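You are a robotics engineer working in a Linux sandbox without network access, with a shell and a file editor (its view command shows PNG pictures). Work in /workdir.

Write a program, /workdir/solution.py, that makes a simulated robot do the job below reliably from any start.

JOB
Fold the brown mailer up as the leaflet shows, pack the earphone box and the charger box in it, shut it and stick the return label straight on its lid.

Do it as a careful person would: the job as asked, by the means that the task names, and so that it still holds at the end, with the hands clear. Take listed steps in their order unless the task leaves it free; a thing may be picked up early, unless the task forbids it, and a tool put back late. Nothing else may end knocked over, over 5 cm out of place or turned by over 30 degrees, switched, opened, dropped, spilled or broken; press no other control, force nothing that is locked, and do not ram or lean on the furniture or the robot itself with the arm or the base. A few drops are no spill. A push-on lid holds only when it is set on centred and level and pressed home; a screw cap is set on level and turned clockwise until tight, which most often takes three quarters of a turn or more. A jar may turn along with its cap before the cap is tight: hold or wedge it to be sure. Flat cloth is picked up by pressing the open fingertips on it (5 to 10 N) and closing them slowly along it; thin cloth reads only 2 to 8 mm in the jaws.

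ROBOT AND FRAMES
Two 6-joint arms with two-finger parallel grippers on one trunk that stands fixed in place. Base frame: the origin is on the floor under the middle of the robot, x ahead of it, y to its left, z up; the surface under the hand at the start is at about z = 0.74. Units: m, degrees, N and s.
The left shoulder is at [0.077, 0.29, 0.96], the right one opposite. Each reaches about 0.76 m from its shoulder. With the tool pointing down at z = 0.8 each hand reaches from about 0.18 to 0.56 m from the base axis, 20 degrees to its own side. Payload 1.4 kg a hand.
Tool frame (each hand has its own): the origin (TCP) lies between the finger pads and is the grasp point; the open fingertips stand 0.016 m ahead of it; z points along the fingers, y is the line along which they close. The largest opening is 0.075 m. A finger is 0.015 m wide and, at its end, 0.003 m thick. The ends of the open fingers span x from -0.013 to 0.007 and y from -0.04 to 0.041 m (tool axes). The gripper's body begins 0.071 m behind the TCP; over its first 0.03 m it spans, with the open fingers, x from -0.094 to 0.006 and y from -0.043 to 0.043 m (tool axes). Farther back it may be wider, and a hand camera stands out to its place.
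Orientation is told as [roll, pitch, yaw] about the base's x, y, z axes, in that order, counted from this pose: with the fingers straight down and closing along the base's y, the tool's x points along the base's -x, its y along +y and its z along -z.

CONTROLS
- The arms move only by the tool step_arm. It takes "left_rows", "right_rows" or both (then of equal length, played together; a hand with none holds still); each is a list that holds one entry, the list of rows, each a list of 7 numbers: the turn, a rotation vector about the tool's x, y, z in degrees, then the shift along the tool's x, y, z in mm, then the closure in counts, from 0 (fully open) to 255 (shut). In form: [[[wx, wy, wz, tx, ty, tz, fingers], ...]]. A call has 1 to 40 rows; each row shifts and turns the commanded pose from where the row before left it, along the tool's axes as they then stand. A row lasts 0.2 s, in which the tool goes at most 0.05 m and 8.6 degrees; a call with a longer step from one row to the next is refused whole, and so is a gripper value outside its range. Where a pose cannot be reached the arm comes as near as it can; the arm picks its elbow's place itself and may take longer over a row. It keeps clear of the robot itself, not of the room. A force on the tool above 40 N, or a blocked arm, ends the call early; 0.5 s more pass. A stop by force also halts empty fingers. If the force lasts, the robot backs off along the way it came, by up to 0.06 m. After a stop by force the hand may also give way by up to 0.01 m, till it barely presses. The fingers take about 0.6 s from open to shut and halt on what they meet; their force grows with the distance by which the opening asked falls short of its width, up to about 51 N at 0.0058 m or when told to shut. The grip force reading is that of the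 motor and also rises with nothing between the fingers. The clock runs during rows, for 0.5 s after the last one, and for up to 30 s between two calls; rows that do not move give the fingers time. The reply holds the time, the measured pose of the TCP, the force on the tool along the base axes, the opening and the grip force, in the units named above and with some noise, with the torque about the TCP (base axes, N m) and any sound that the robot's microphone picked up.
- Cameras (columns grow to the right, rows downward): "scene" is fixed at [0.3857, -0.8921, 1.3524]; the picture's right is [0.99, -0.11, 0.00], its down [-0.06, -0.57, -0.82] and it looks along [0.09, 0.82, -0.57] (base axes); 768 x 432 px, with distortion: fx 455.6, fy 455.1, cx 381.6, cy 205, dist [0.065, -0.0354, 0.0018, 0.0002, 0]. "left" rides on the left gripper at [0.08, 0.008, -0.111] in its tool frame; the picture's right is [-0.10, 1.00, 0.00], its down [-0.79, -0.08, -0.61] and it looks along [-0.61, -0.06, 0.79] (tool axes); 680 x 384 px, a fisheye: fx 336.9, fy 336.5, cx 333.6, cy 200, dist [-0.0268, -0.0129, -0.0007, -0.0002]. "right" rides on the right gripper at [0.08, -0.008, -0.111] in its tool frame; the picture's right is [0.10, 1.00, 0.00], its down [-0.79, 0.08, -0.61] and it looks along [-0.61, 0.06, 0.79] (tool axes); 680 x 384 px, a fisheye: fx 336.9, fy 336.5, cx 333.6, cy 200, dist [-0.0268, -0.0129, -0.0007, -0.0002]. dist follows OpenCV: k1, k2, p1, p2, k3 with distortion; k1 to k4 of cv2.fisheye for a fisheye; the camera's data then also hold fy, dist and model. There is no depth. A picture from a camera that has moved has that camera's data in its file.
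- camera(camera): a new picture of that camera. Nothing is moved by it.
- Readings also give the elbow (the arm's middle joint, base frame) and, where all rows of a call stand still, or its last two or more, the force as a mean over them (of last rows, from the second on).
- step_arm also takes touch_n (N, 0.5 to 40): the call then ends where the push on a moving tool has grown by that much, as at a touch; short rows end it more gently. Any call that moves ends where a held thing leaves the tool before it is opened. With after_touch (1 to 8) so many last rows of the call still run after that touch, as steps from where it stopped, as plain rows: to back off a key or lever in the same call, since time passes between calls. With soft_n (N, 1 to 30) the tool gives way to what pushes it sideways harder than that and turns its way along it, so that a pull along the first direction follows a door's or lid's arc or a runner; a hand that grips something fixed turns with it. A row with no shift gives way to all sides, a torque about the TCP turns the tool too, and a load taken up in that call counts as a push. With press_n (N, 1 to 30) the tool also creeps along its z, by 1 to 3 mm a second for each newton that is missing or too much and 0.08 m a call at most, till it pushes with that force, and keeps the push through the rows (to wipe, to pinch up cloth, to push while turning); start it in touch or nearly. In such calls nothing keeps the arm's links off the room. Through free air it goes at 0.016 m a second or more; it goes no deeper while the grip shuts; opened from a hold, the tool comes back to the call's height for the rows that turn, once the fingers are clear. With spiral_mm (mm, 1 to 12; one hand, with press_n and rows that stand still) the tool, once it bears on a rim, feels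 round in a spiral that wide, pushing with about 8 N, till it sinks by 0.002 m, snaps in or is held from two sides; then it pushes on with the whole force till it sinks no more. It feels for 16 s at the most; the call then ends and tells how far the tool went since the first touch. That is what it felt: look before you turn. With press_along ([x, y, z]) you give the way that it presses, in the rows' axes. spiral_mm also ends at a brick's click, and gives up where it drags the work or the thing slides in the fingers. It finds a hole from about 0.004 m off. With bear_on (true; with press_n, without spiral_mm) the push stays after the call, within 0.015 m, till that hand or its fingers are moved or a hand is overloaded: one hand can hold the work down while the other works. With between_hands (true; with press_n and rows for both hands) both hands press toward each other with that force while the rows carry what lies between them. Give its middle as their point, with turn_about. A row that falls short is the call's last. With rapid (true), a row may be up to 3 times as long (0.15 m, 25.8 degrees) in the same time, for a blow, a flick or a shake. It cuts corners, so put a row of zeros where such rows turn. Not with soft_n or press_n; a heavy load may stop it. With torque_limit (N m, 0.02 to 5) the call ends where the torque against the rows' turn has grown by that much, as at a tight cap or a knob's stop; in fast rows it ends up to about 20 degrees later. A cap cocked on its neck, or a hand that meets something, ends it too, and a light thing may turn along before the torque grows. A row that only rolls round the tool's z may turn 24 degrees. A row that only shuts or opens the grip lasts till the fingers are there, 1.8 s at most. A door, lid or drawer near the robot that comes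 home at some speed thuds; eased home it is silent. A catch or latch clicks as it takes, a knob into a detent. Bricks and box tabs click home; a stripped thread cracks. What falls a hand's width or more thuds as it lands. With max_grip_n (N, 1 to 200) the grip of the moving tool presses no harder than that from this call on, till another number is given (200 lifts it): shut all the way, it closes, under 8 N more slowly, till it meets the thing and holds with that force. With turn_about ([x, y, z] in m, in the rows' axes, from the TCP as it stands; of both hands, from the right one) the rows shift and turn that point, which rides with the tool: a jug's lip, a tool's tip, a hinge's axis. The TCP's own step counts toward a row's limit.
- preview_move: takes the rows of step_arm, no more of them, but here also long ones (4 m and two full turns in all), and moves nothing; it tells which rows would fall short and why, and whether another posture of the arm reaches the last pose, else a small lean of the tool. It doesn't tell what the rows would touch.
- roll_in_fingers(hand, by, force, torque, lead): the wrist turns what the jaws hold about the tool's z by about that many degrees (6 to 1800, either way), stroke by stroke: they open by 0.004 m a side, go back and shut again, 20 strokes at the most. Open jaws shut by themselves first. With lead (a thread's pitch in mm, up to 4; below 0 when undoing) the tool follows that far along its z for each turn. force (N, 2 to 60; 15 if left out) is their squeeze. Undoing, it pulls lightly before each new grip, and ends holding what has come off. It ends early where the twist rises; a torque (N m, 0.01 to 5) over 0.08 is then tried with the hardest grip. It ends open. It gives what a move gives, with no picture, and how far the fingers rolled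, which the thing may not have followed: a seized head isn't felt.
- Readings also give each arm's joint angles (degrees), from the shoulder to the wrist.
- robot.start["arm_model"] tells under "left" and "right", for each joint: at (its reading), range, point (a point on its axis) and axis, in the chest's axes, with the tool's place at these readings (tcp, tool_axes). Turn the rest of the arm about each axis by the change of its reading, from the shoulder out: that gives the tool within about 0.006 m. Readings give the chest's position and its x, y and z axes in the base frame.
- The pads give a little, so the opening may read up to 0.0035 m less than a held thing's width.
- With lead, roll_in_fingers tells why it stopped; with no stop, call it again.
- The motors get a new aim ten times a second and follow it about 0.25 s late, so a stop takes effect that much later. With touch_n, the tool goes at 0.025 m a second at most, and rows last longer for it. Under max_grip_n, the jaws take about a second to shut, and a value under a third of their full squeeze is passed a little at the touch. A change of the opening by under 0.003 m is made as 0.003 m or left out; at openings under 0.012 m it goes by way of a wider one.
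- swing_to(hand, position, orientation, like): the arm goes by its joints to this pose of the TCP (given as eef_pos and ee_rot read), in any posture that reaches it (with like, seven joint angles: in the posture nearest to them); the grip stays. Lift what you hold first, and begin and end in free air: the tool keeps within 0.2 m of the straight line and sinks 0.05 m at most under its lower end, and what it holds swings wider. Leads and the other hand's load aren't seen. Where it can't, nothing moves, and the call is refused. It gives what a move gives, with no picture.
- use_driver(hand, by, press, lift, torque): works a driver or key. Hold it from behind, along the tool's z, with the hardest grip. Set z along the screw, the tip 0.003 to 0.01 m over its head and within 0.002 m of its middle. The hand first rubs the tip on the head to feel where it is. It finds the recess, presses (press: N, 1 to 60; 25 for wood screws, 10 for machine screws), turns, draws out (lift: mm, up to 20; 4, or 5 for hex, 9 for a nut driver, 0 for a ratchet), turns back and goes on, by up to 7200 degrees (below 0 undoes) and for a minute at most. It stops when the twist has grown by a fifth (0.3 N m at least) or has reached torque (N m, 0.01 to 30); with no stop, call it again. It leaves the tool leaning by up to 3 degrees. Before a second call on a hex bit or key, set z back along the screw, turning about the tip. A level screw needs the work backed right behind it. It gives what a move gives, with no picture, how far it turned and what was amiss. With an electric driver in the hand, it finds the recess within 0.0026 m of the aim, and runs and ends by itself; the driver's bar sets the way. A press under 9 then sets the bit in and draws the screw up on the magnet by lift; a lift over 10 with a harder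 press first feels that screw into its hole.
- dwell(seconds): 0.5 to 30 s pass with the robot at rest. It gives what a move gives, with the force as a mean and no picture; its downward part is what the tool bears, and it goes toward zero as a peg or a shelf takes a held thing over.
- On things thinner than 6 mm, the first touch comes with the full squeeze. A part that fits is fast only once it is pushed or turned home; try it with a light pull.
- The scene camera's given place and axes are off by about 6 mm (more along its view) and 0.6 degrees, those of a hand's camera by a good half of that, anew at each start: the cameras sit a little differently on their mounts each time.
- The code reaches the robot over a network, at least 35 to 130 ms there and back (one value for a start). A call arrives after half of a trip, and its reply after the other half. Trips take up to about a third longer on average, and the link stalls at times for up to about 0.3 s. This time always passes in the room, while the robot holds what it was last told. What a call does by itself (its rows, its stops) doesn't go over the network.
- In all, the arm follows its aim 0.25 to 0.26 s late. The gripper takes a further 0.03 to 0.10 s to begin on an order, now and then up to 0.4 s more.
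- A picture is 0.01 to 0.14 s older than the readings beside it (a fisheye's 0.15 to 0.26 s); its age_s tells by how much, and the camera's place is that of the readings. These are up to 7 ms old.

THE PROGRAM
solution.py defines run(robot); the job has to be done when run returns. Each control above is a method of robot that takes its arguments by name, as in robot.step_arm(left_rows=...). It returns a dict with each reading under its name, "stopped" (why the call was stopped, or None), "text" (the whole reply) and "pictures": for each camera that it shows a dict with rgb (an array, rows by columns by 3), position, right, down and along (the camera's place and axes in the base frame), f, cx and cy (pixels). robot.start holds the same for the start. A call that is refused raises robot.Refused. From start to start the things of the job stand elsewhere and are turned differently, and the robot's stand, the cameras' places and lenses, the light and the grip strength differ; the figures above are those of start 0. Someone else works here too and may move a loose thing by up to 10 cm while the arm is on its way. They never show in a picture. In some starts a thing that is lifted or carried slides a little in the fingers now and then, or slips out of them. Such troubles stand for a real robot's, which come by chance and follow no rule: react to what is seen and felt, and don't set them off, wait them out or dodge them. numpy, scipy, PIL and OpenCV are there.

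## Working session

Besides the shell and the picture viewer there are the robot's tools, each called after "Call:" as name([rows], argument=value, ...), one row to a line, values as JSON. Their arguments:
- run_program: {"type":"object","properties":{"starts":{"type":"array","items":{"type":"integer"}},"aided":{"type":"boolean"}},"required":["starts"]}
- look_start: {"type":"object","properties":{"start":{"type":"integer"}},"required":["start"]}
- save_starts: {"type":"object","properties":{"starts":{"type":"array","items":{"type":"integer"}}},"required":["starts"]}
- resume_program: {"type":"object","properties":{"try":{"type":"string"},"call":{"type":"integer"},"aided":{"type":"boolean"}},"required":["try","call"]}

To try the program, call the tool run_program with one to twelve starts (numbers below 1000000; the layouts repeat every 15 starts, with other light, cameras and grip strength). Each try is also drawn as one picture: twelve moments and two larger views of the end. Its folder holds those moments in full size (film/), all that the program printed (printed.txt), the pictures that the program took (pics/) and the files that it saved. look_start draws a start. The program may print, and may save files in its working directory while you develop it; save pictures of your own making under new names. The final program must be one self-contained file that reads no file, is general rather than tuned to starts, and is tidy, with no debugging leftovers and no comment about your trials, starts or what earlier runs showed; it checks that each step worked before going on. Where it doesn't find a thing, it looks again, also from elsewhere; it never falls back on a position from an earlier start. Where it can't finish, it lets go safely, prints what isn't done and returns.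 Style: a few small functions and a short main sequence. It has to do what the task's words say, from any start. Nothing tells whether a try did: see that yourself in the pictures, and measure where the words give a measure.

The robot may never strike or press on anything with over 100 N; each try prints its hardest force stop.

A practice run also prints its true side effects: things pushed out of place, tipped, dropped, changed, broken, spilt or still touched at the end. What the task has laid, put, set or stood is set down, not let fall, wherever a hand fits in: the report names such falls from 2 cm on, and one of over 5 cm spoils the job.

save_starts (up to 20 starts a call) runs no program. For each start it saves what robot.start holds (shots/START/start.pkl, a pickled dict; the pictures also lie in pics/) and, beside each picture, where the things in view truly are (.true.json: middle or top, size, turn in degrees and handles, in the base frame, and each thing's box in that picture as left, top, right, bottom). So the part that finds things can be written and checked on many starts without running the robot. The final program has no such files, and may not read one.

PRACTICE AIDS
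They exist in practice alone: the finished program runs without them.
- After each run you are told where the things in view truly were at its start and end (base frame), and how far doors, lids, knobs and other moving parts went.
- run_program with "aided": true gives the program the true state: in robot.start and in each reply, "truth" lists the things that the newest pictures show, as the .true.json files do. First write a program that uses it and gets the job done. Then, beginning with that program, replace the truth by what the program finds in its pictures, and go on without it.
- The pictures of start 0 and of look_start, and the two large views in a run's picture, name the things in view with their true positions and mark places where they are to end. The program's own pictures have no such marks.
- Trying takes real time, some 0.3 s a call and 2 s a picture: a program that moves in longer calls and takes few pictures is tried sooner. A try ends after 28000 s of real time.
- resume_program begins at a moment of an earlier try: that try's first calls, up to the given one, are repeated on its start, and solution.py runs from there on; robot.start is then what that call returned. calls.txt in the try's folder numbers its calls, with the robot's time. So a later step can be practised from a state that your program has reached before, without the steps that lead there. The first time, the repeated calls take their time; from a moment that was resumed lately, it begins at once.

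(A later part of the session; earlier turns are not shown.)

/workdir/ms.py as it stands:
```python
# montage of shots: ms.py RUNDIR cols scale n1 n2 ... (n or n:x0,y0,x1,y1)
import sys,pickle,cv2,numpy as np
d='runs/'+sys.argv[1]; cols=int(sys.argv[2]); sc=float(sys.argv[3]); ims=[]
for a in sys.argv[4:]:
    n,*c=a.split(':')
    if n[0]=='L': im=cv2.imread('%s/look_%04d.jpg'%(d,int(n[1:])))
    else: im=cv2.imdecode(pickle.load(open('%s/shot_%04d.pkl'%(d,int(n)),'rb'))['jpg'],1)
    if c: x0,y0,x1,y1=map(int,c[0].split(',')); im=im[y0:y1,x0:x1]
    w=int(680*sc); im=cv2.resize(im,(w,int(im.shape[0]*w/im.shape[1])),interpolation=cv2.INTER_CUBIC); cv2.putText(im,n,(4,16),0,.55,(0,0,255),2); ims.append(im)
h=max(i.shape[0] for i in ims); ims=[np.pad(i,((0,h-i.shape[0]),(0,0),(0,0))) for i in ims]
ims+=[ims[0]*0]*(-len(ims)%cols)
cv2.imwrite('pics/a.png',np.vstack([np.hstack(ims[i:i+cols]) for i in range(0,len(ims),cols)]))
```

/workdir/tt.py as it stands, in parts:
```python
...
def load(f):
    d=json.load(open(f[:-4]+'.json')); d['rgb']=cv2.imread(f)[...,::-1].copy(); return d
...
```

```bash
cd /workdir; cat runs/079*/log.txt | cut -c1-250
```

```text
resume /workdir/state/629.3_0.4581_-0.2321.pkl [629.3   0.5  -0.2]
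look 466 l  203 0.80 d [ 1.  -0.6  0.3] box [398. -84.] -104 true [406. -84.] -105.0 lid 0(-0) flap 64(66)
look 470 r  112 0.62 d [ 4.9  4.3 -2. ] box [397. -77.] -105 true [406. -84.] -105.0 lid -1(-0) flap 64(66)
look 473 r  83 0.90 d [ 2.  -1.8  0.4] box [398. -77.] -105 true [406. -84.] -105.0 lid -0(-0) flap 64(66)
corner 8 476 r tip [  8.4  10.3 158.6] goal [  8.   11.9 160.2] F [-1.   1.9  5.1] op 34.5
  ANG  477 ([0.409, -0.084, 0.741], -105.0, 0) flap=115 front=90 Lwing=100 lid=10 Rwing=103
corner 17 478 r tip [  8.1  -0.3 152.7] goal [  8.   -1.9 152.1] F [-0.7  1.3  8.1] op 36.0
  ANG  479  lid=16
corner 26 480 r tip [  7.9  -8.3 146.1] goal [  8.  -14.3 141.9] F [-0.9  1.5  6.8] op 39.6
  ANG  481  lid=20
corner 36 482 r tip [  8.6 -22.5 132.3] goal [  8.  -26.  128.5] F [-0.2  0.6  4.7] op 39.6
  ANG  483  lid=32
corner 46 484 r tip [  8.5 -33.3 116.4] goal [  8.  -35.1 113.3] F [-0.5  0.8  4.7] op 39.6
  ANG  485  lid=43
look 487 l  239 0.83 d [10.  -2.   2.1] box [399. -87.] -104 true [409. -84.] -105.0 lid 45(43) flap 112(114)
corner 55 488 r tip [  9.6 -43.   97.1] goal [  8.  -41.2  97.7] F [-1.9  0.   3.7] op 39.6
  ANG  489  flap=110 lid=57
corner 62 490 r tip [  9.5 -46.6  85.1] goal [  8.  -44.   85.6] F [-0.8  1.4  3. ] op 39.6
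  ANG  491  lid=65
corner 69 492 r tip [  9.1 -48.5  70.2] goal [  8.  -45.4  73.2] F [-0.9  0.8  2.9] op 39.6
  ANG  493  flap=107 lid=74
  ANG pushed 496 ([0.408, -0.085, 0.741], -105.0, 0) flap=101 lid=76
home     497 r tip [ 11.9 -23.1  67.6] goal [  8.  -20.5  70. ] F [ 0.4  0.5 15.1] op 60.0
look 501 r  209 0.90 d [-0.6  0.6  0.6] box [399. -77.] -105  lid 87(91)
  ANG shut 502  flap=88 lid=91
== DONE shut the lid (cpu 3) resume at 500 t 661.1
  502 label grasp right (90, 55) cost 0
  506 find label 0.78 [616. 115.] -64 is [625. 112. 815.] yaw -64.0 tilt 0 z [0.814, 0.816]
at label 512 r tip [-218.5  142.4   77.7] goal [-218.5  141.3   77.7] F [ 3.7 -2.   1.6] op 30.0
  512 [  0.2 -28.2  75. ]
  ANG peeled 515 ([0.406, -0.085, 0.741], -105.0, 0) 
  515 is [594.  98. 893.] yaw -64.0 tilt 40 z [0.866, 0.92]
== DONE take the label (cpu 1) resume at 514 t 683.1
look 519 r  157 0.97 d [-2.4  0.6 -0.9] box [398. -80.] -105 true [406. -85.] -105.0 
  ANG laid 521  Rinner=98
  521 is [ 404. -102.  817.] yaw -105.0 tilt 2 z [0.807, 0.827] true [406. -85.] -105.0
  ANG pinned 523 ([0.407, -0.083, 0.741], -105.0, 0) 
  523 is [ 414. -102.  821.] yaw -105.0 tilt 2 z [0.807, 0.836] true [407. -83.] -105.0
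  ANG open 525 ([0.405, -0.082, 0.741], -106.0, 0) 
  525 is [ 407. -100.  820.] yaw -105.0 tilt 2 z [0.807, 0.834] true [405. -82.] -106.0
  ANG open 527 ([0.404, -0.082, 0.741], -106.0, 0) flap=90 lid=89
  527 is [402. -99. 819.] yaw -105.0 tilt 0 z [0.81, 0.829] true [404. -82.] -106.0
  ANG open 529 ([0.407, -0.082, 0.741], -105.0, 0) flap=88 lid=92
  529 is [401. -98. 808.] yaw -104.0 tilt 2 z [0.806, 0.81] true [407. -82.] -105.0
  ANG free 531  
  531 is [401. -98. 808.] yaw -104.0 tilt 2 z [0.806, 0.81] true [407. -82.] -105.0
  539 stuck 0.35 [-5.9 10.9] 4.6 is [ 414. -103.  808.] yaw -101.0 tilt 2 z [0.806, 0.81] true [418. -86.] -101.0
!! FAILED 540 the label is not on the lid ['stick_label:562', 'require:85']
  ANG failed 543 ([0.418, -0.086, 0.741], -101.0, 0) 
== failure resume at 540 t 714.1
GAVE UP stick the label on the label is not on the lid
```

```bash
cd /workdir; python3 ms.py 079_start211 3 .75 506 515 519 521 523 525 527 529 531 539 541:330,80,530,200 L501
```

```text
(no output)
```

View /workdir/pics/a.png

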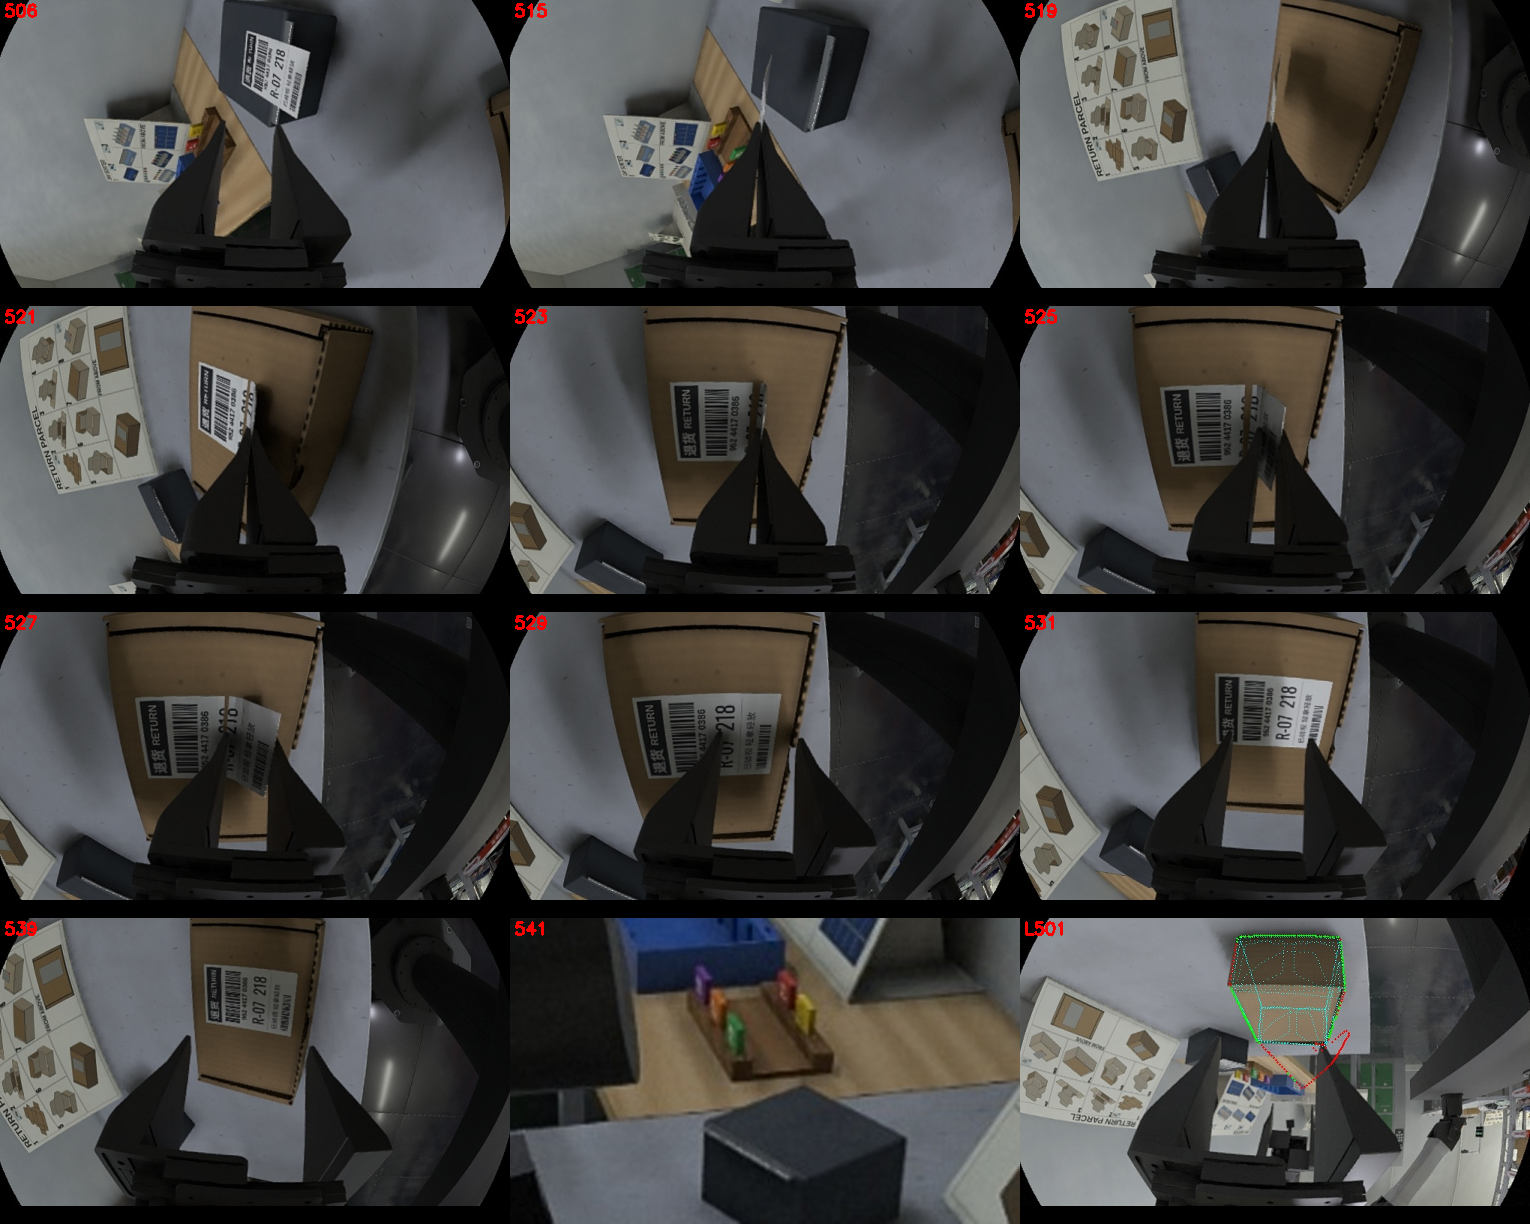

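View /workdir/runs/079_start211/film.png

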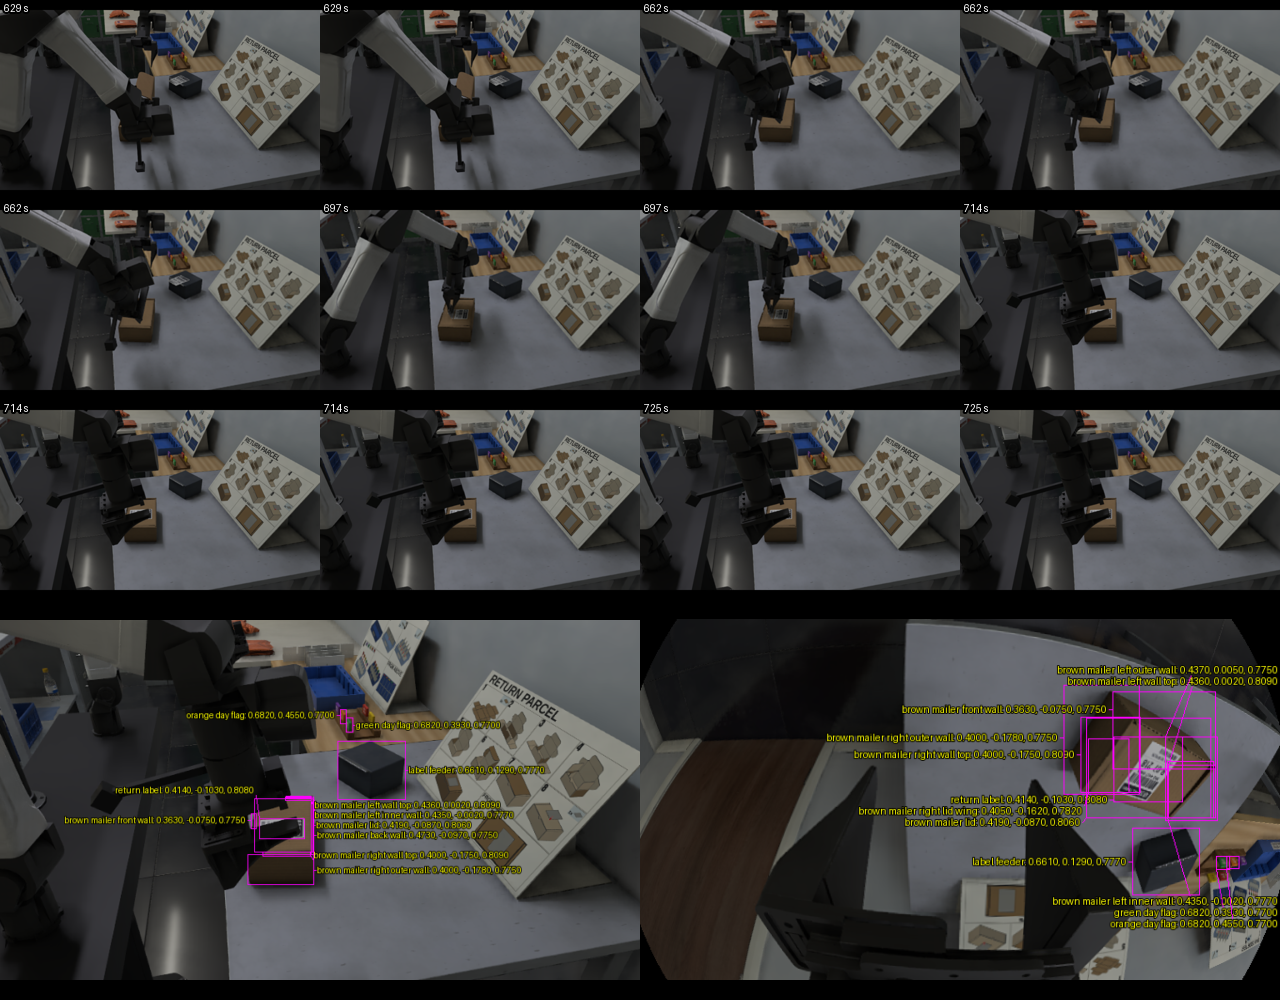

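```bash
cd /workdir
python3 - <<'E'
import dev,pickle
s=pickle.load(open('runs/079_start211/state_0502.pkl','rb')); print(s.angles)
E
cut -c1-230 runs/077_start214/log.txt; sed -n '/DONE fold the right side/,$p' runs/077_start212/log.txt | cut -c1-230
```

```text
{'back': 90, 'front': 89, 'left front ear': 90, 'right front ear': 90, 'left back ear': 90, 'right back ear': 90, 'lid': np.float64(87.31114134987163), 'left outer': 90, 'left top': 81, 'left inner': 99, 'right outer': 90, 'right top': 81, 'right inner': 99, 'flap': 88, 'right wing': 90, 'left wing': 90}
  30 sights right 9 9 [ 2.9  1.2 -3.9]
  59 sights left 9 9 [3.2 3.1 1.8]
  59 calibrated [0.7 0.9 2.6 1.3 1.8 3.5 0.6 1.5 1.8 1.1 1.1 2.4 1.4 2.3 2.  1.2 3.  1.6] [369.2 -42.3] -83.91051852990492 true [382. -39.] -83.0 [ 0.1 -0.9  0.6  0.9 -0.1  2.8] [-1.2 -0.7  0.1  2.3 -1.1  1.7]
== DONE find the blank (cpu 8) resume at 59 t 77.1
!! FAILED 85 the label is not to be seen ['survey:78', 'require:85']
  ANG failed 88 ([0.382, -0.039, 0.741], -83.0, 0) 
== failure resume at 85 t 110.4
!! FAILED 122 the label is not to be seen ['survey:78', 'require:85']
  ANG failed 125  
== failure resume at 122 t 154.2
GAVE UP find the other things the label is not to be seen
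== DONE fold the right side (cpu 1) resume at 366 t 529.8
look 369 r  128 0.75 d [ 0.4 -7.5  1.4] box [ 388. -153.] -95 true [ 394. -151.] -95.0 lid -1(-0)
  370 best pose [370. -20.] -95 cost 4 now 63 room 21 @10 clear 13 support 13 free 17
look 375 l  85 0.52 d [-1.8 -1.3  1.5] box [367. -18.] -96 true [374. -22.] -96.0 lid -1(-0)
== DONE bring the mailer round (cpu 4) resume at 374 t 544.3
  375 pack earphone box [  0.  164.1] [440. 220.] -90
  378 find earphone box 0.99 [438. 221.] -90 is [444. 218. 749.] yaw 0.0 tilt 0 z [0.74, 0.758]
  381 find earphone box 0.98 [439. 222.] -90 is [444. 218. 749.] yaw 0.0 tilt 0 z [0.74, 0.758]
gripped  383 l tip [244.5  30.7   2.8] goal [244.6  31.8   3.3] F [ 0.2 -0.1  0.6] op 48.8
  386 second guess (3, np.float64(0.016483516483516484)) (3, np.float64(0.011764705882352941)) [ 444. -270.] -72.11266868148981
look 386 l BAD 3 0.02 d [-0.3 -0.1  0.2] box [367. -18.] -96 true [ 316. -185.] -107.0 lid -1(-0)
  388 in hand earphone box 0.69 [-0.5  2.6 -0.4] -0.3 is [367. -46. 847.] yaw -5.0 tilt 1 z [0.837, 0.856] true [ 316. -185.] -107.0
set down 389 l tip [-27.1 -17.8   3.5] goal [-31.  -16.6   6. ] F [ 0.4 -0.9  6.5] op 48.8
  393 packed earphone box 0.82 [25.6 -3.6] is [368. -44. 749.] yaw -6.0 tilt 0 z [0.74, 0.758] true [ 319. -197.] -109.0
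== DONE pack the earphone box (cpu 2) resume at 392 t 567.7
  393 pack charger box [77.2  0. ] [340. 140.] -170
  396 find charger box 0.94 [340. 144.] -171 is [343. 144. 750.] yaw 101.0 tilt 0 z [0.74, 0.76]
  399 find charger box 0.94 [340. 144.] -171 is [343. 144. 750.] yaw 101.0 tilt 0 z [0.74, 0.76]
gripped  401 l tip [172.1 -48.7   2.9] goal [171.5 -48.1   3.3] F [ 0.2 -0.9  0.6] op 45.5
  404 second guess (5, np.float64(0.03333333333333333)) (33, np.float64(0.1736842105263158)) [ 348. -114.] -111.11266868148981
look 404 l BAD 5 0.03 d [-0.1  0.   0.1] box [367. -18.] -96 true [ 319. -197.] -109.0 lid -1(?)
  406 in hand charger box 0.67 [-3.5 -2.   2.2] 1.0 is [375.  14. 845.] yaw 175.0 tilt 1 z [0.835, 0.856] true [ 319. -197.] -109.0
set down 407 l tip [ 33.1 -15.3   3.2] goal [ 31. -12.   6.] F [ 0.9 -0.3  5.2] op 45.5
  411 packed charger box 0.79 [-33.6  -1.7] is [378.  15. 750.] yaw 174.0 tilt 0 z [0.74, 0.76] true [ 319. -197.] -109.0
== DONE pack the charger box (cpu 2) resume at 410 t 591.9
  414 second guess (91, np.float64(0.3023255813953488)) (149, np.float64(0.38303341902313626)) [ 324. -192.] -99.11266868148981
look 414 l  91 0.30 d [33.5 13.1 -1.9] box [350. -49.] -97 true [ 319. -197.] -109.0 lid -0(-1)
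  417 second guess (94, np.float64(0.33098591549295775)) (121, np.float64(0.3142857142857143)) [ 324. -204.] -96.69365842879583
look 417 l  94 0.33 d [25.3  8.  -0.3] box [342. -75.] -95 true [ 319. -197.] -109.0 lid 0(-1)
  420 second guess (89, np.float64(0.31785714285714284)) (80, np.float64(0.2077922077922078)) [ 330. -192.] -95.28692921088104
look 420 l  89 0.32 d [14.8 10.   0.2] box [338. -93.] -93 true [ 319. -197.] -109.0 lid 0(?)
!! FAILED 423 the lid is not held ['fold_flap:373', 'hold_lid:362', 'require:85']
  ANG failed 426 ([0.319, -0.197, 0.741], -109.0, 0) Linner=98
== failure resume at 423 t 606.8
  437 second guess (76, np.float64(0.2773722627737226)) (69, np.float64(0.2509090909090909)) [ 336. -168.] -92.92309551924433
look 437 l BAD 76 0.28 d [0.  0.1 0. ] box [338. -93.] -93 true [ 319. -197.] -109.0 lid 0(-1)
!! FAILED 437 the mailer is not to be seen ['fold_flap:373', 'hold_lid:359', 'sight:228', 'require:85']
  ANG failed 440  
== failure resume at 436 t 626.7
GAVE UP fold the flap the mailer is not to be seen
```

```bash
cd /workdir; sed -n '/DONE fold the right side/,$p' runs/077_start210/log.txt | cut -c1-230;  sed -n '1,/DONE lay/p' runs/077_start219/log.txt | cut -c1-230
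```

```text
== DONE fold the right side (cpu 1) resume at 351 t 504.7
look 354 r  103 0.60 d [-0.1 -3.9  2.5] box [ 395. -176.] -101 true [ 397. -165.] -100.0 lid -2(-1)
  355 best pose [380. -60.] -95 cost 0 now 53 room 16 @18 clear 19 support 68 free 37
look 360 l  74 0.46 d [ -7.7 -15.4   3.2] box [373. -53.] -102 true [381. -54.] -95.0 lid -2(-1)
look 363 l  94 0.56 d [ 4.9 15.3 -0.7] box [379. -60.] -95 true [381. -54.] -95.0 lid -1(-1)
== DONE bring the mailer round (cpu 4) resume at 362 t 521.0
  363 pack earphone box [25.1  0. ] [360. 120.] 170
  366 find earphone box 0.82 [428.  97.] -9 is [426. 104. 749.] yaw -100.0 tilt 0 z [0.74, 0.758]
  366 pack earphone box [ 1.4 21.9] [428.  97.] 171
  369 find earphone box 0.96 [427.  98.] -10 is [426. 104. 749.] yaw -100.0 tilt 0 z [0.74, 0.758]
  372 find earphone box 0.96 [427.  98.] -11 is [426. 104. 749.] yaw -100.0 tilt 0 z [0.74, 0.758]
  375 find earphone box 0.96 [427.  97.] -11 is [426. 104. 749.] yaw -100.0 tilt 0 z [0.74, 0.758]
gripped  378 l tip [160.5  63.8  32.3] goal [173.7  34.    4.6] F [ 1.9 -0.1  8.6] op 33.5
  379 pack earphone box [ 6.6 21.9] [427.  97.] 169
  382 find earphone box 0.96 [427.  97.] -11 is [426. 104. 749.] yaw -100.0 tilt 0 z [0.74, 0.758]
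  385 find earphone box 0.96 [427.  98.] -11 is [426. 104. 749.] yaw -100.0 tilt 0 z [0.74, 0.758]
  388 find earphone box 0.96 [427.  98.] -11 is [426. 104. 749.] yaw -100.0 tilt 0 z [0.74, 0.758]
gripped  391 l tip [164.2  65.5  30.9] goal [174.7  33.9   4.6] F [1.5 0.2 8.5] op 33.2
  392 pack earphone box [ 6.7 21.9] [427.  98.] 169
  395 find earphone box 0.96 [427.  97.] -10 is [426. 104. 749.] yaw -100.0 tilt 0 z [0.74, 0.758]
  398 find earphone box 0.95 [426.  96.] -10 is [426. 104. 749.] yaw -100.0 tilt 0 z [0.74, 0.758]
  401 find earphone box 0.96 [426.  96.] -10 is [426. 104. 749.] yaw -100.0 tilt 0 z [0.74, 0.758]
gripped  404 l tip [158.9  66.9  32.1] goal [172.6  32.9   4.6] F [2.2 1.3 9.3] op 33.5
  405 pack earphone box [ 6.4 24. ] [426.  96.] 170
  408 find earphone box 0.96 [427.  97.] -11 is [426. 104. 749.] yaw -100.0 tilt 0 z [0.74, 0.758]
DESYNC   410 l tip [169.1  41.6  36.8] goal [173.6  34.2  31.7] F [-0.1 -0.2  2.7] op 75.0
  412 find earphone box 0.95 [427.  98.] -10 is [426. 104. 749.] yaw -100.0 tilt 0 z [0.74, 0.758]
  415 find earphone box 0.96 [427.  98.] -11 is [426. 104. 749.] yaw -100.0 tilt 0 z [0.74, 0.758]
gripped  418 l tip [167.2  66.1  29.5] goal [174.7  33.9   4.6] F [2.2 0.5 8.9] op 33.2
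!! FAILED 419 the earphone box could not be taken ['pack:331', 'require:85']
  ANG failed 422 ([0.371, -0.052, 0.741], -101.0, 0) 
== failure resume at 419 t 595.8
  430 pack earphone box [ 6.7 21.9] [427.  98.] 169
  433 find earphone box 0.96 [428.  98.] -10 is [426. 104. 749.] yaw -100.0 tilt 0 z [0.74, 0.758]
  436 find earphone box 0.95 [427.  98.] -11 is [426. 104. 749.] yaw -100.0 tilt 0 z [0.74, 0.758]
  439 find earphone box 0.96 [427.  97.] -11 is [426. 104. 749.] yaw -100.0 tilt 0 z [0.74, 0.758]
gripped  442 l tip [159.1  64.9  30.7] goal [173.7  34.    4.6] F [2.  0.1 9. ] op 33.2
  443 pack earphone box [ 6.6 21.9] [427.  97.] 169
  446 find earphone box 0.96 [428.  97.] -10 is [426. 104. 749.] yaw -100.0 tilt 0 z [0.74, 0.758]
  449 find earphone box 0.95 [427.  98.] -10 is [426. 104. 749.] yaw -100.0 tilt 0 z [0.74, 0.758]
gripped  451 l tip [166.4  63.2  28.6] goal [174.7  33.7   4.6] F [2.3 0.4 7. ] op 32.9
  452 pack earphone box [ 5.  22.3] [427.  98.] 170
  455 find earphone box 0.96 [427.  97.] -11 is [426. 104. 749.] yaw -100.0 tilt 0 z [0.74, 0.758]
  458 find earphone box 0.95 [427.  96.] -10 is [426. 104. 749.] yaw -100.0 tilt 0 z [0.74, 0.758]
  461 find earphone box 0.96 [426.  96.] -11 is [426. 104. 749.] yaw -100.0 tilt 0 z [0.74, 0.758]
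gripped  464 l tip [159.2  64.2  30.5] goal [172.6  33.1   4.6] F [2.6 1.  8.5] op 33.2
  465 pack earphone box [ 8.1 23.6] [426.  96.] 169
  468 find earphone box 0.96 [427.  96.] -10 is [426. 104. 749.] yaw -100.0 tilt 0 z [0.74, 0.758]
  471 find earphone box 0.95 [427.  98.] -10 is [426. 104. 749.] yaw -100.0 tilt 0 z [0.74, 0.758]
gripped  473 l tip [164.7  66.   28. ] goal [174.7  33.7   4.6] F [2.  1.4 8.3] op 32.9
  474 pack earphone box [ 5.  22.3] [427.  98.] 170
  477 find earphone box 0.96 [427.  97.] -10 is [426. 104. 749.] yaw -100.0 tilt 0 z [0.74, 0.758]
  480 find earphone box 0.96 [426.  95.] -11 is [426. 104. 749.] yaw -100.0 tilt 0 z [0.74, 0.758]
gripped  482 l tip [172.3  31.5   2.3] goal [171.6  33.2   4.6] F [0.9 0.4 1.8] op 48.7
look 485 l  116 0.76 d [34.6  7.5 -4.9] box [368. -95.] -111 true [369. -85.] -111.0 lid -0(-0)
  487 in hand earphone box 0.68 [-1.5 -3.4  3.5] 3.4 is [378. -79. 842.] yaw -4.0 tilt 1 z [0.833, 0.852] true [369. -85.] -111.0
set down 488 l tip [-28.1 -14.9   3. ] goal [-31.  -10.6   6. ] F [ 1.2 -0.9  5.6] op 48.7
  492 packed earphone box 0.76 [26.3 22. ] is [ 365. -113.  752.] yaw -20.0 tilt 0 z [0.743, 0.761] true [369. -86.] -111.0
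== DONE pack the earphone box (cpu 7) resume at 491 t 697.6
  492 pack charger box [ 72.3 275.9] [600. -20.] -110
  492 drag charger box [-20.  20.] cost 5
  495 find charger box 0.67 [587. -10.] -112 is [597.  -4. 750.] yaw 160.0 tilt 0 z [0.74, 0.76]
  500 find charger box 0.88 [595. -11.] -112 is [597.  -4. 750.] yaw 160.0 tilt 0 z [0.74, 0.76]
  500 park charger box (0, 38) [520.  40.] -130 cost 5
  503 find charger box 0.87 [587. -12.] -110 is [597.  -4. 750.] yaw 160.0 tilt 0 z [0.74, 0.76]
  506 find charger box 0.85 [585. -12.] -110 is [597.  -4. 750.] yaw 160.0 tilt 0 z [0.74, 0.76]
gripped  508 l tip [158.1 156.8  -1.8] goal [156.5 160.   -0.4] F [ 1.  -1.8  1.4] op 45.6
set down 510 l tip [187.9  73.5  -1.7] goal [186.6  81.5  -0.4] F [-0.1 -2.1  8.9] op 45.6
  512 pack charger box [  0.  167.5] [520.  40.] -130
  515 find charger box 0.92 [520.  39.] -130 is [525.  45. 750.] yaw 140.0 tilt 0 z [0.74, 0.76]
  518 find charger box 0.92 [520.  37.] -130 is [525.  45. 750.] yaw 140.0 tilt 0 z [0.74, 0.76]
gripped  520 l tip [183.5  78.5  -2.3] goal [183.8  82.5  -0.4] F [ 0.5 -0.2  1.8] op 45.6
  523 second guess (5, np.float64(0.02857142857142857)) (84, np.float64(0.4329896907216495)) [ 384. -132.] -134.9952727858857
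look 523 l  84 0.43 d [-60.4 -45.8  -3.3] box [ 414. -102.] -147 true [434. -89.] -147.0 lid 1(0)
  525 in hand charger box 0.68 [-0.4  3.9  0.7] -1.0 is [379. -58. 845.] yaw 158.0 tilt 1 z [0.833, 0.856] true [434. -89.] -147.0
set down 526 l tip [ 31.4 -18.9  15.2] goal [ 31.  -17.9   6. ] F [ 0.4 -0.4  9.3] op 45.6
  530 packed charger box 0.77 [-36.2  25.5] is [451. -75. 764.] yaw 124.0 tilt 32 z [0.743, 0.785] true [439. -84.] -149.0
== DONE pack the charger box (cpu 3) resume at 529 t 745.2
  NOTE 531 749.5 ['left hand out of reach, approached as far as the arm can: row 17 (row 17: the arm is stretched; short by 0.003 m and 4.0 degrees)']
  IK SHORT 531 38.6 [('l', array([ 18.,  88.,  13.,  19.,   3., -41.]))]
  NOTE 532 750.3 ['left hand out of reach, approached as far as the arm can: row 1 (row 1: the arm is stretched; short by 0.006 m and 6.0 degrees)']
DESYNC   532 l tip [162.8  56.4 136.4] goal [158.4  67.1 134.2] F [ 0.  -1.5  0.7] op 55.5
look 534 l  114 0.64 d [-16.2   1.4  25.5] box [433. -94.] -150 true [439. -84.] -149.0 lid 1(0)
  IK SHORT 535 7.4 [('l', array([ 18.,  88.,  22., -11.,   4., -21.]))]
DESYNC   537 l tip [154.5  59.7 167.1] goal [153.7  61.9 135.2] F [ 0.1 -1.9  8.1] op 55.5
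look 539 l  111 0.65 d [-2.3 -2.  -7. ] box [435. -95.] -150 true [439. -84.] -149.0 lid 1(0)
  IK SHORT 539 40.5 [('l', array([ 18.,  88.,  22., -11.,   4., -21.]))]
!! FAILED 539 a place is out of reach ['fold_flap:373', 'hold_lid:360', 'go:142', 'move:37', 'move:125']
  ANG failed 542 ([0.439, -0.084, 0.741], -149.0, 0) back=90 front=90
== failure resume at 538 t 754.9
  IK SHORT 545 5.9 [('l', array([ 11.,  82.,  14.,  32.,   3., -49.]))]
  NOTE 546 766.0 ['stopped in row 27 (left hand): the arm was blocked; the commanded pose is now the measured one']
  IK SHORT 550 41.4 [('l', array([-4., 70.,  3., 88., 87., -3.]))]
!! FAILED 550 a place is out of reach ['fold_flap:373', 'hold_lid:359', 'sight:225', 'go:142', 'move:37', 'move:125']
  ANG failed 553  
== failure resume at 550 t 771.2
  IK SHORT 556 19.3 [('l', array([-5., 52., 16., 87., 87., -3.]))]
GAVE UP fold the flap a place is out of reach
  31 sights right 9 9 [ 4.3  1.6 -1.4]
  59 sights left 9 9 [-2.4  0.3 -4.5]
  59 calibrated [0.9 1.6 0.9 0.9 1.3 2.8 1.1 1.  2.3 1.  2.2 3.4 1.6 2.6 2.1 1.9 2.1 1.2] [ 348.6 -125.8] -65.45125752255747 true [ 342. -126.] -66.0 [ 0.6 -0.1 -1.7 -1.3  2.7  3.7] [ 0.4 -1.  -0.4 -2.4  0.6 -1.3]
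== DONE find the blank (cpu 8) resume at 59 t 81.7
  85 near 0.83 [ 197. -100.] 180.0
  85 left 0.97 [470. 269.] 90.0
  85 right 0.75 [ 470. -462.] -90.0
  85 leaflet 0.66 [ 642.8 -109.1] -3.0000000000000004
  85 things [('earphone box', '0.95', array([232., 216.]), -8), ('charger box', '0.80', array([420., 142.]), -31), ('label', '0.44', array([525., 160.]), -102)]
== DONE find the other things (cpu 6) resume at 84 t 116.1
  85 best pose [ 340. -200.] -90 cost 36 now 90 room -17 @21 clear 17 support 87 free 1
  85 best pose [ 410. -120.] -95 cost 0 now 102 room 17 @2 clear 19 support 149 free 14
  85 best pose [360. -20.] -90 cost 2 now 136 room 12 @10 clear 30 support 107 free 80
  85 gap earphone box 47
  85 gap charger box -20
  85 park charger box (0, 38) [340. 160.] -30 cost 5
  88 find charger box 0.87 [473. 180.] -33 is [465. 183. 750.] yaw -121.0 tilt 0 z [0.74, 0.76]
  88 drag charger box [-80.  20.] cost 10
  91 find charger box 0.87 [472. 185.] -31 is [465. 183. 750.] yaw -121.0 tilt 0 z [0.74, 0.76]
  96 find charger box 0.86 [394. 206.] -31 is [386. 206. 750.] yaw -121.0 tilt 0 z [0.74, 0.76]
  96 park charger box (0, 12) [340. 160.] -30 cost 4
  99 find charger box 0.91 [396. 207.] -31 is [386. 206. 750.] yaw -121.0 tilt 0 z [0.74, 0.76]
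  102 find charger box 0.92 [396. 207.] -31 is [386. 206. 750.] yaw -121.0 tilt 0 z [0.74, 0.76]
gripped  104 l tip [278.3 169.7   0. ] goal [275.1 169.9   3. ] F [-0.9 -0.1  1.1] op 45.6
set down 106 l tip [258.7  95.7   0.8] goal [255.4  99.5   3. ] F [0.3 0.5 4.7] op 45.6
look 112 r  213 0.96 d [ 1.4  0.  -0.7] box [ 348. -124.] -66 true [ 342. -126.] -66.0 
  112 spots [-125.    0.  190.    0.] cost 0
  115 stroke to [ 324.8 -193.7] -88
look 117 r  146 0.98 d [  3.5 -30.    0.7] box [ 338. -175.] -79 true [ 329. -172.] -79.0 
  118 spots [-190.    0.  190.    0.] cost 0
  121 stroke to [ 340. -200.] -90
look 123 r  135 0.88 d [-1.6 -3.5 -0.2] box [ 341. -198.] -88 true [ 332. -195.] -88.0 
  124 stroke to [ 340. -200.] -90
look 126 r  143 0.95 d [-0.9  1.2 -0.3] box [ 341. -201.] -90 true [ 333. -198.] -90.0 
== DONE lay the blank out (cpu 11) resume at 127 t 191.2
```

```bash
cd /workdir; python3 ms.py 077_start212 3 .7 375 378 381 386 393 399; cp pics/a.png pics/b.png;  python3 ms.py 077_start210 3 .7 363 366 375; cp pics/a.png pics/c.png; python3 ms.py 077_start219 3 .7 88 91 96; python3 -c "
import cv2,numpy as np
cv2.imwrite('pics/a.png',np.vstack([cv2.imread('pics/%s.png'%n) for n in 'bca']))"; sed -n '374,386p' runs/077_start212/calls.txt | cut -c1-200; ls runs/077_start212/film
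```

```text
374 544.3 s step_arm
375 544.3 s camera
376 548.3 s step_arm
377 549.0 s step_arm
378 549.1 s camera
379 550.0 s step_arm
380 550.8 s step_arm
381 550.8 s camera
382 552.8 s step_arm
383 554.8 s step_arm
384 558.8 s step_arm
385 559.5 s step_arm
386 559.6 s camera
00_0s.png
01_33s.png
02_55s.png
03_92s.png
04_115s.png
05_169s.png
06_211s.png
07_291s.png
08_361s.png
09_497s.png
10_583s.png
11_643s.png
```

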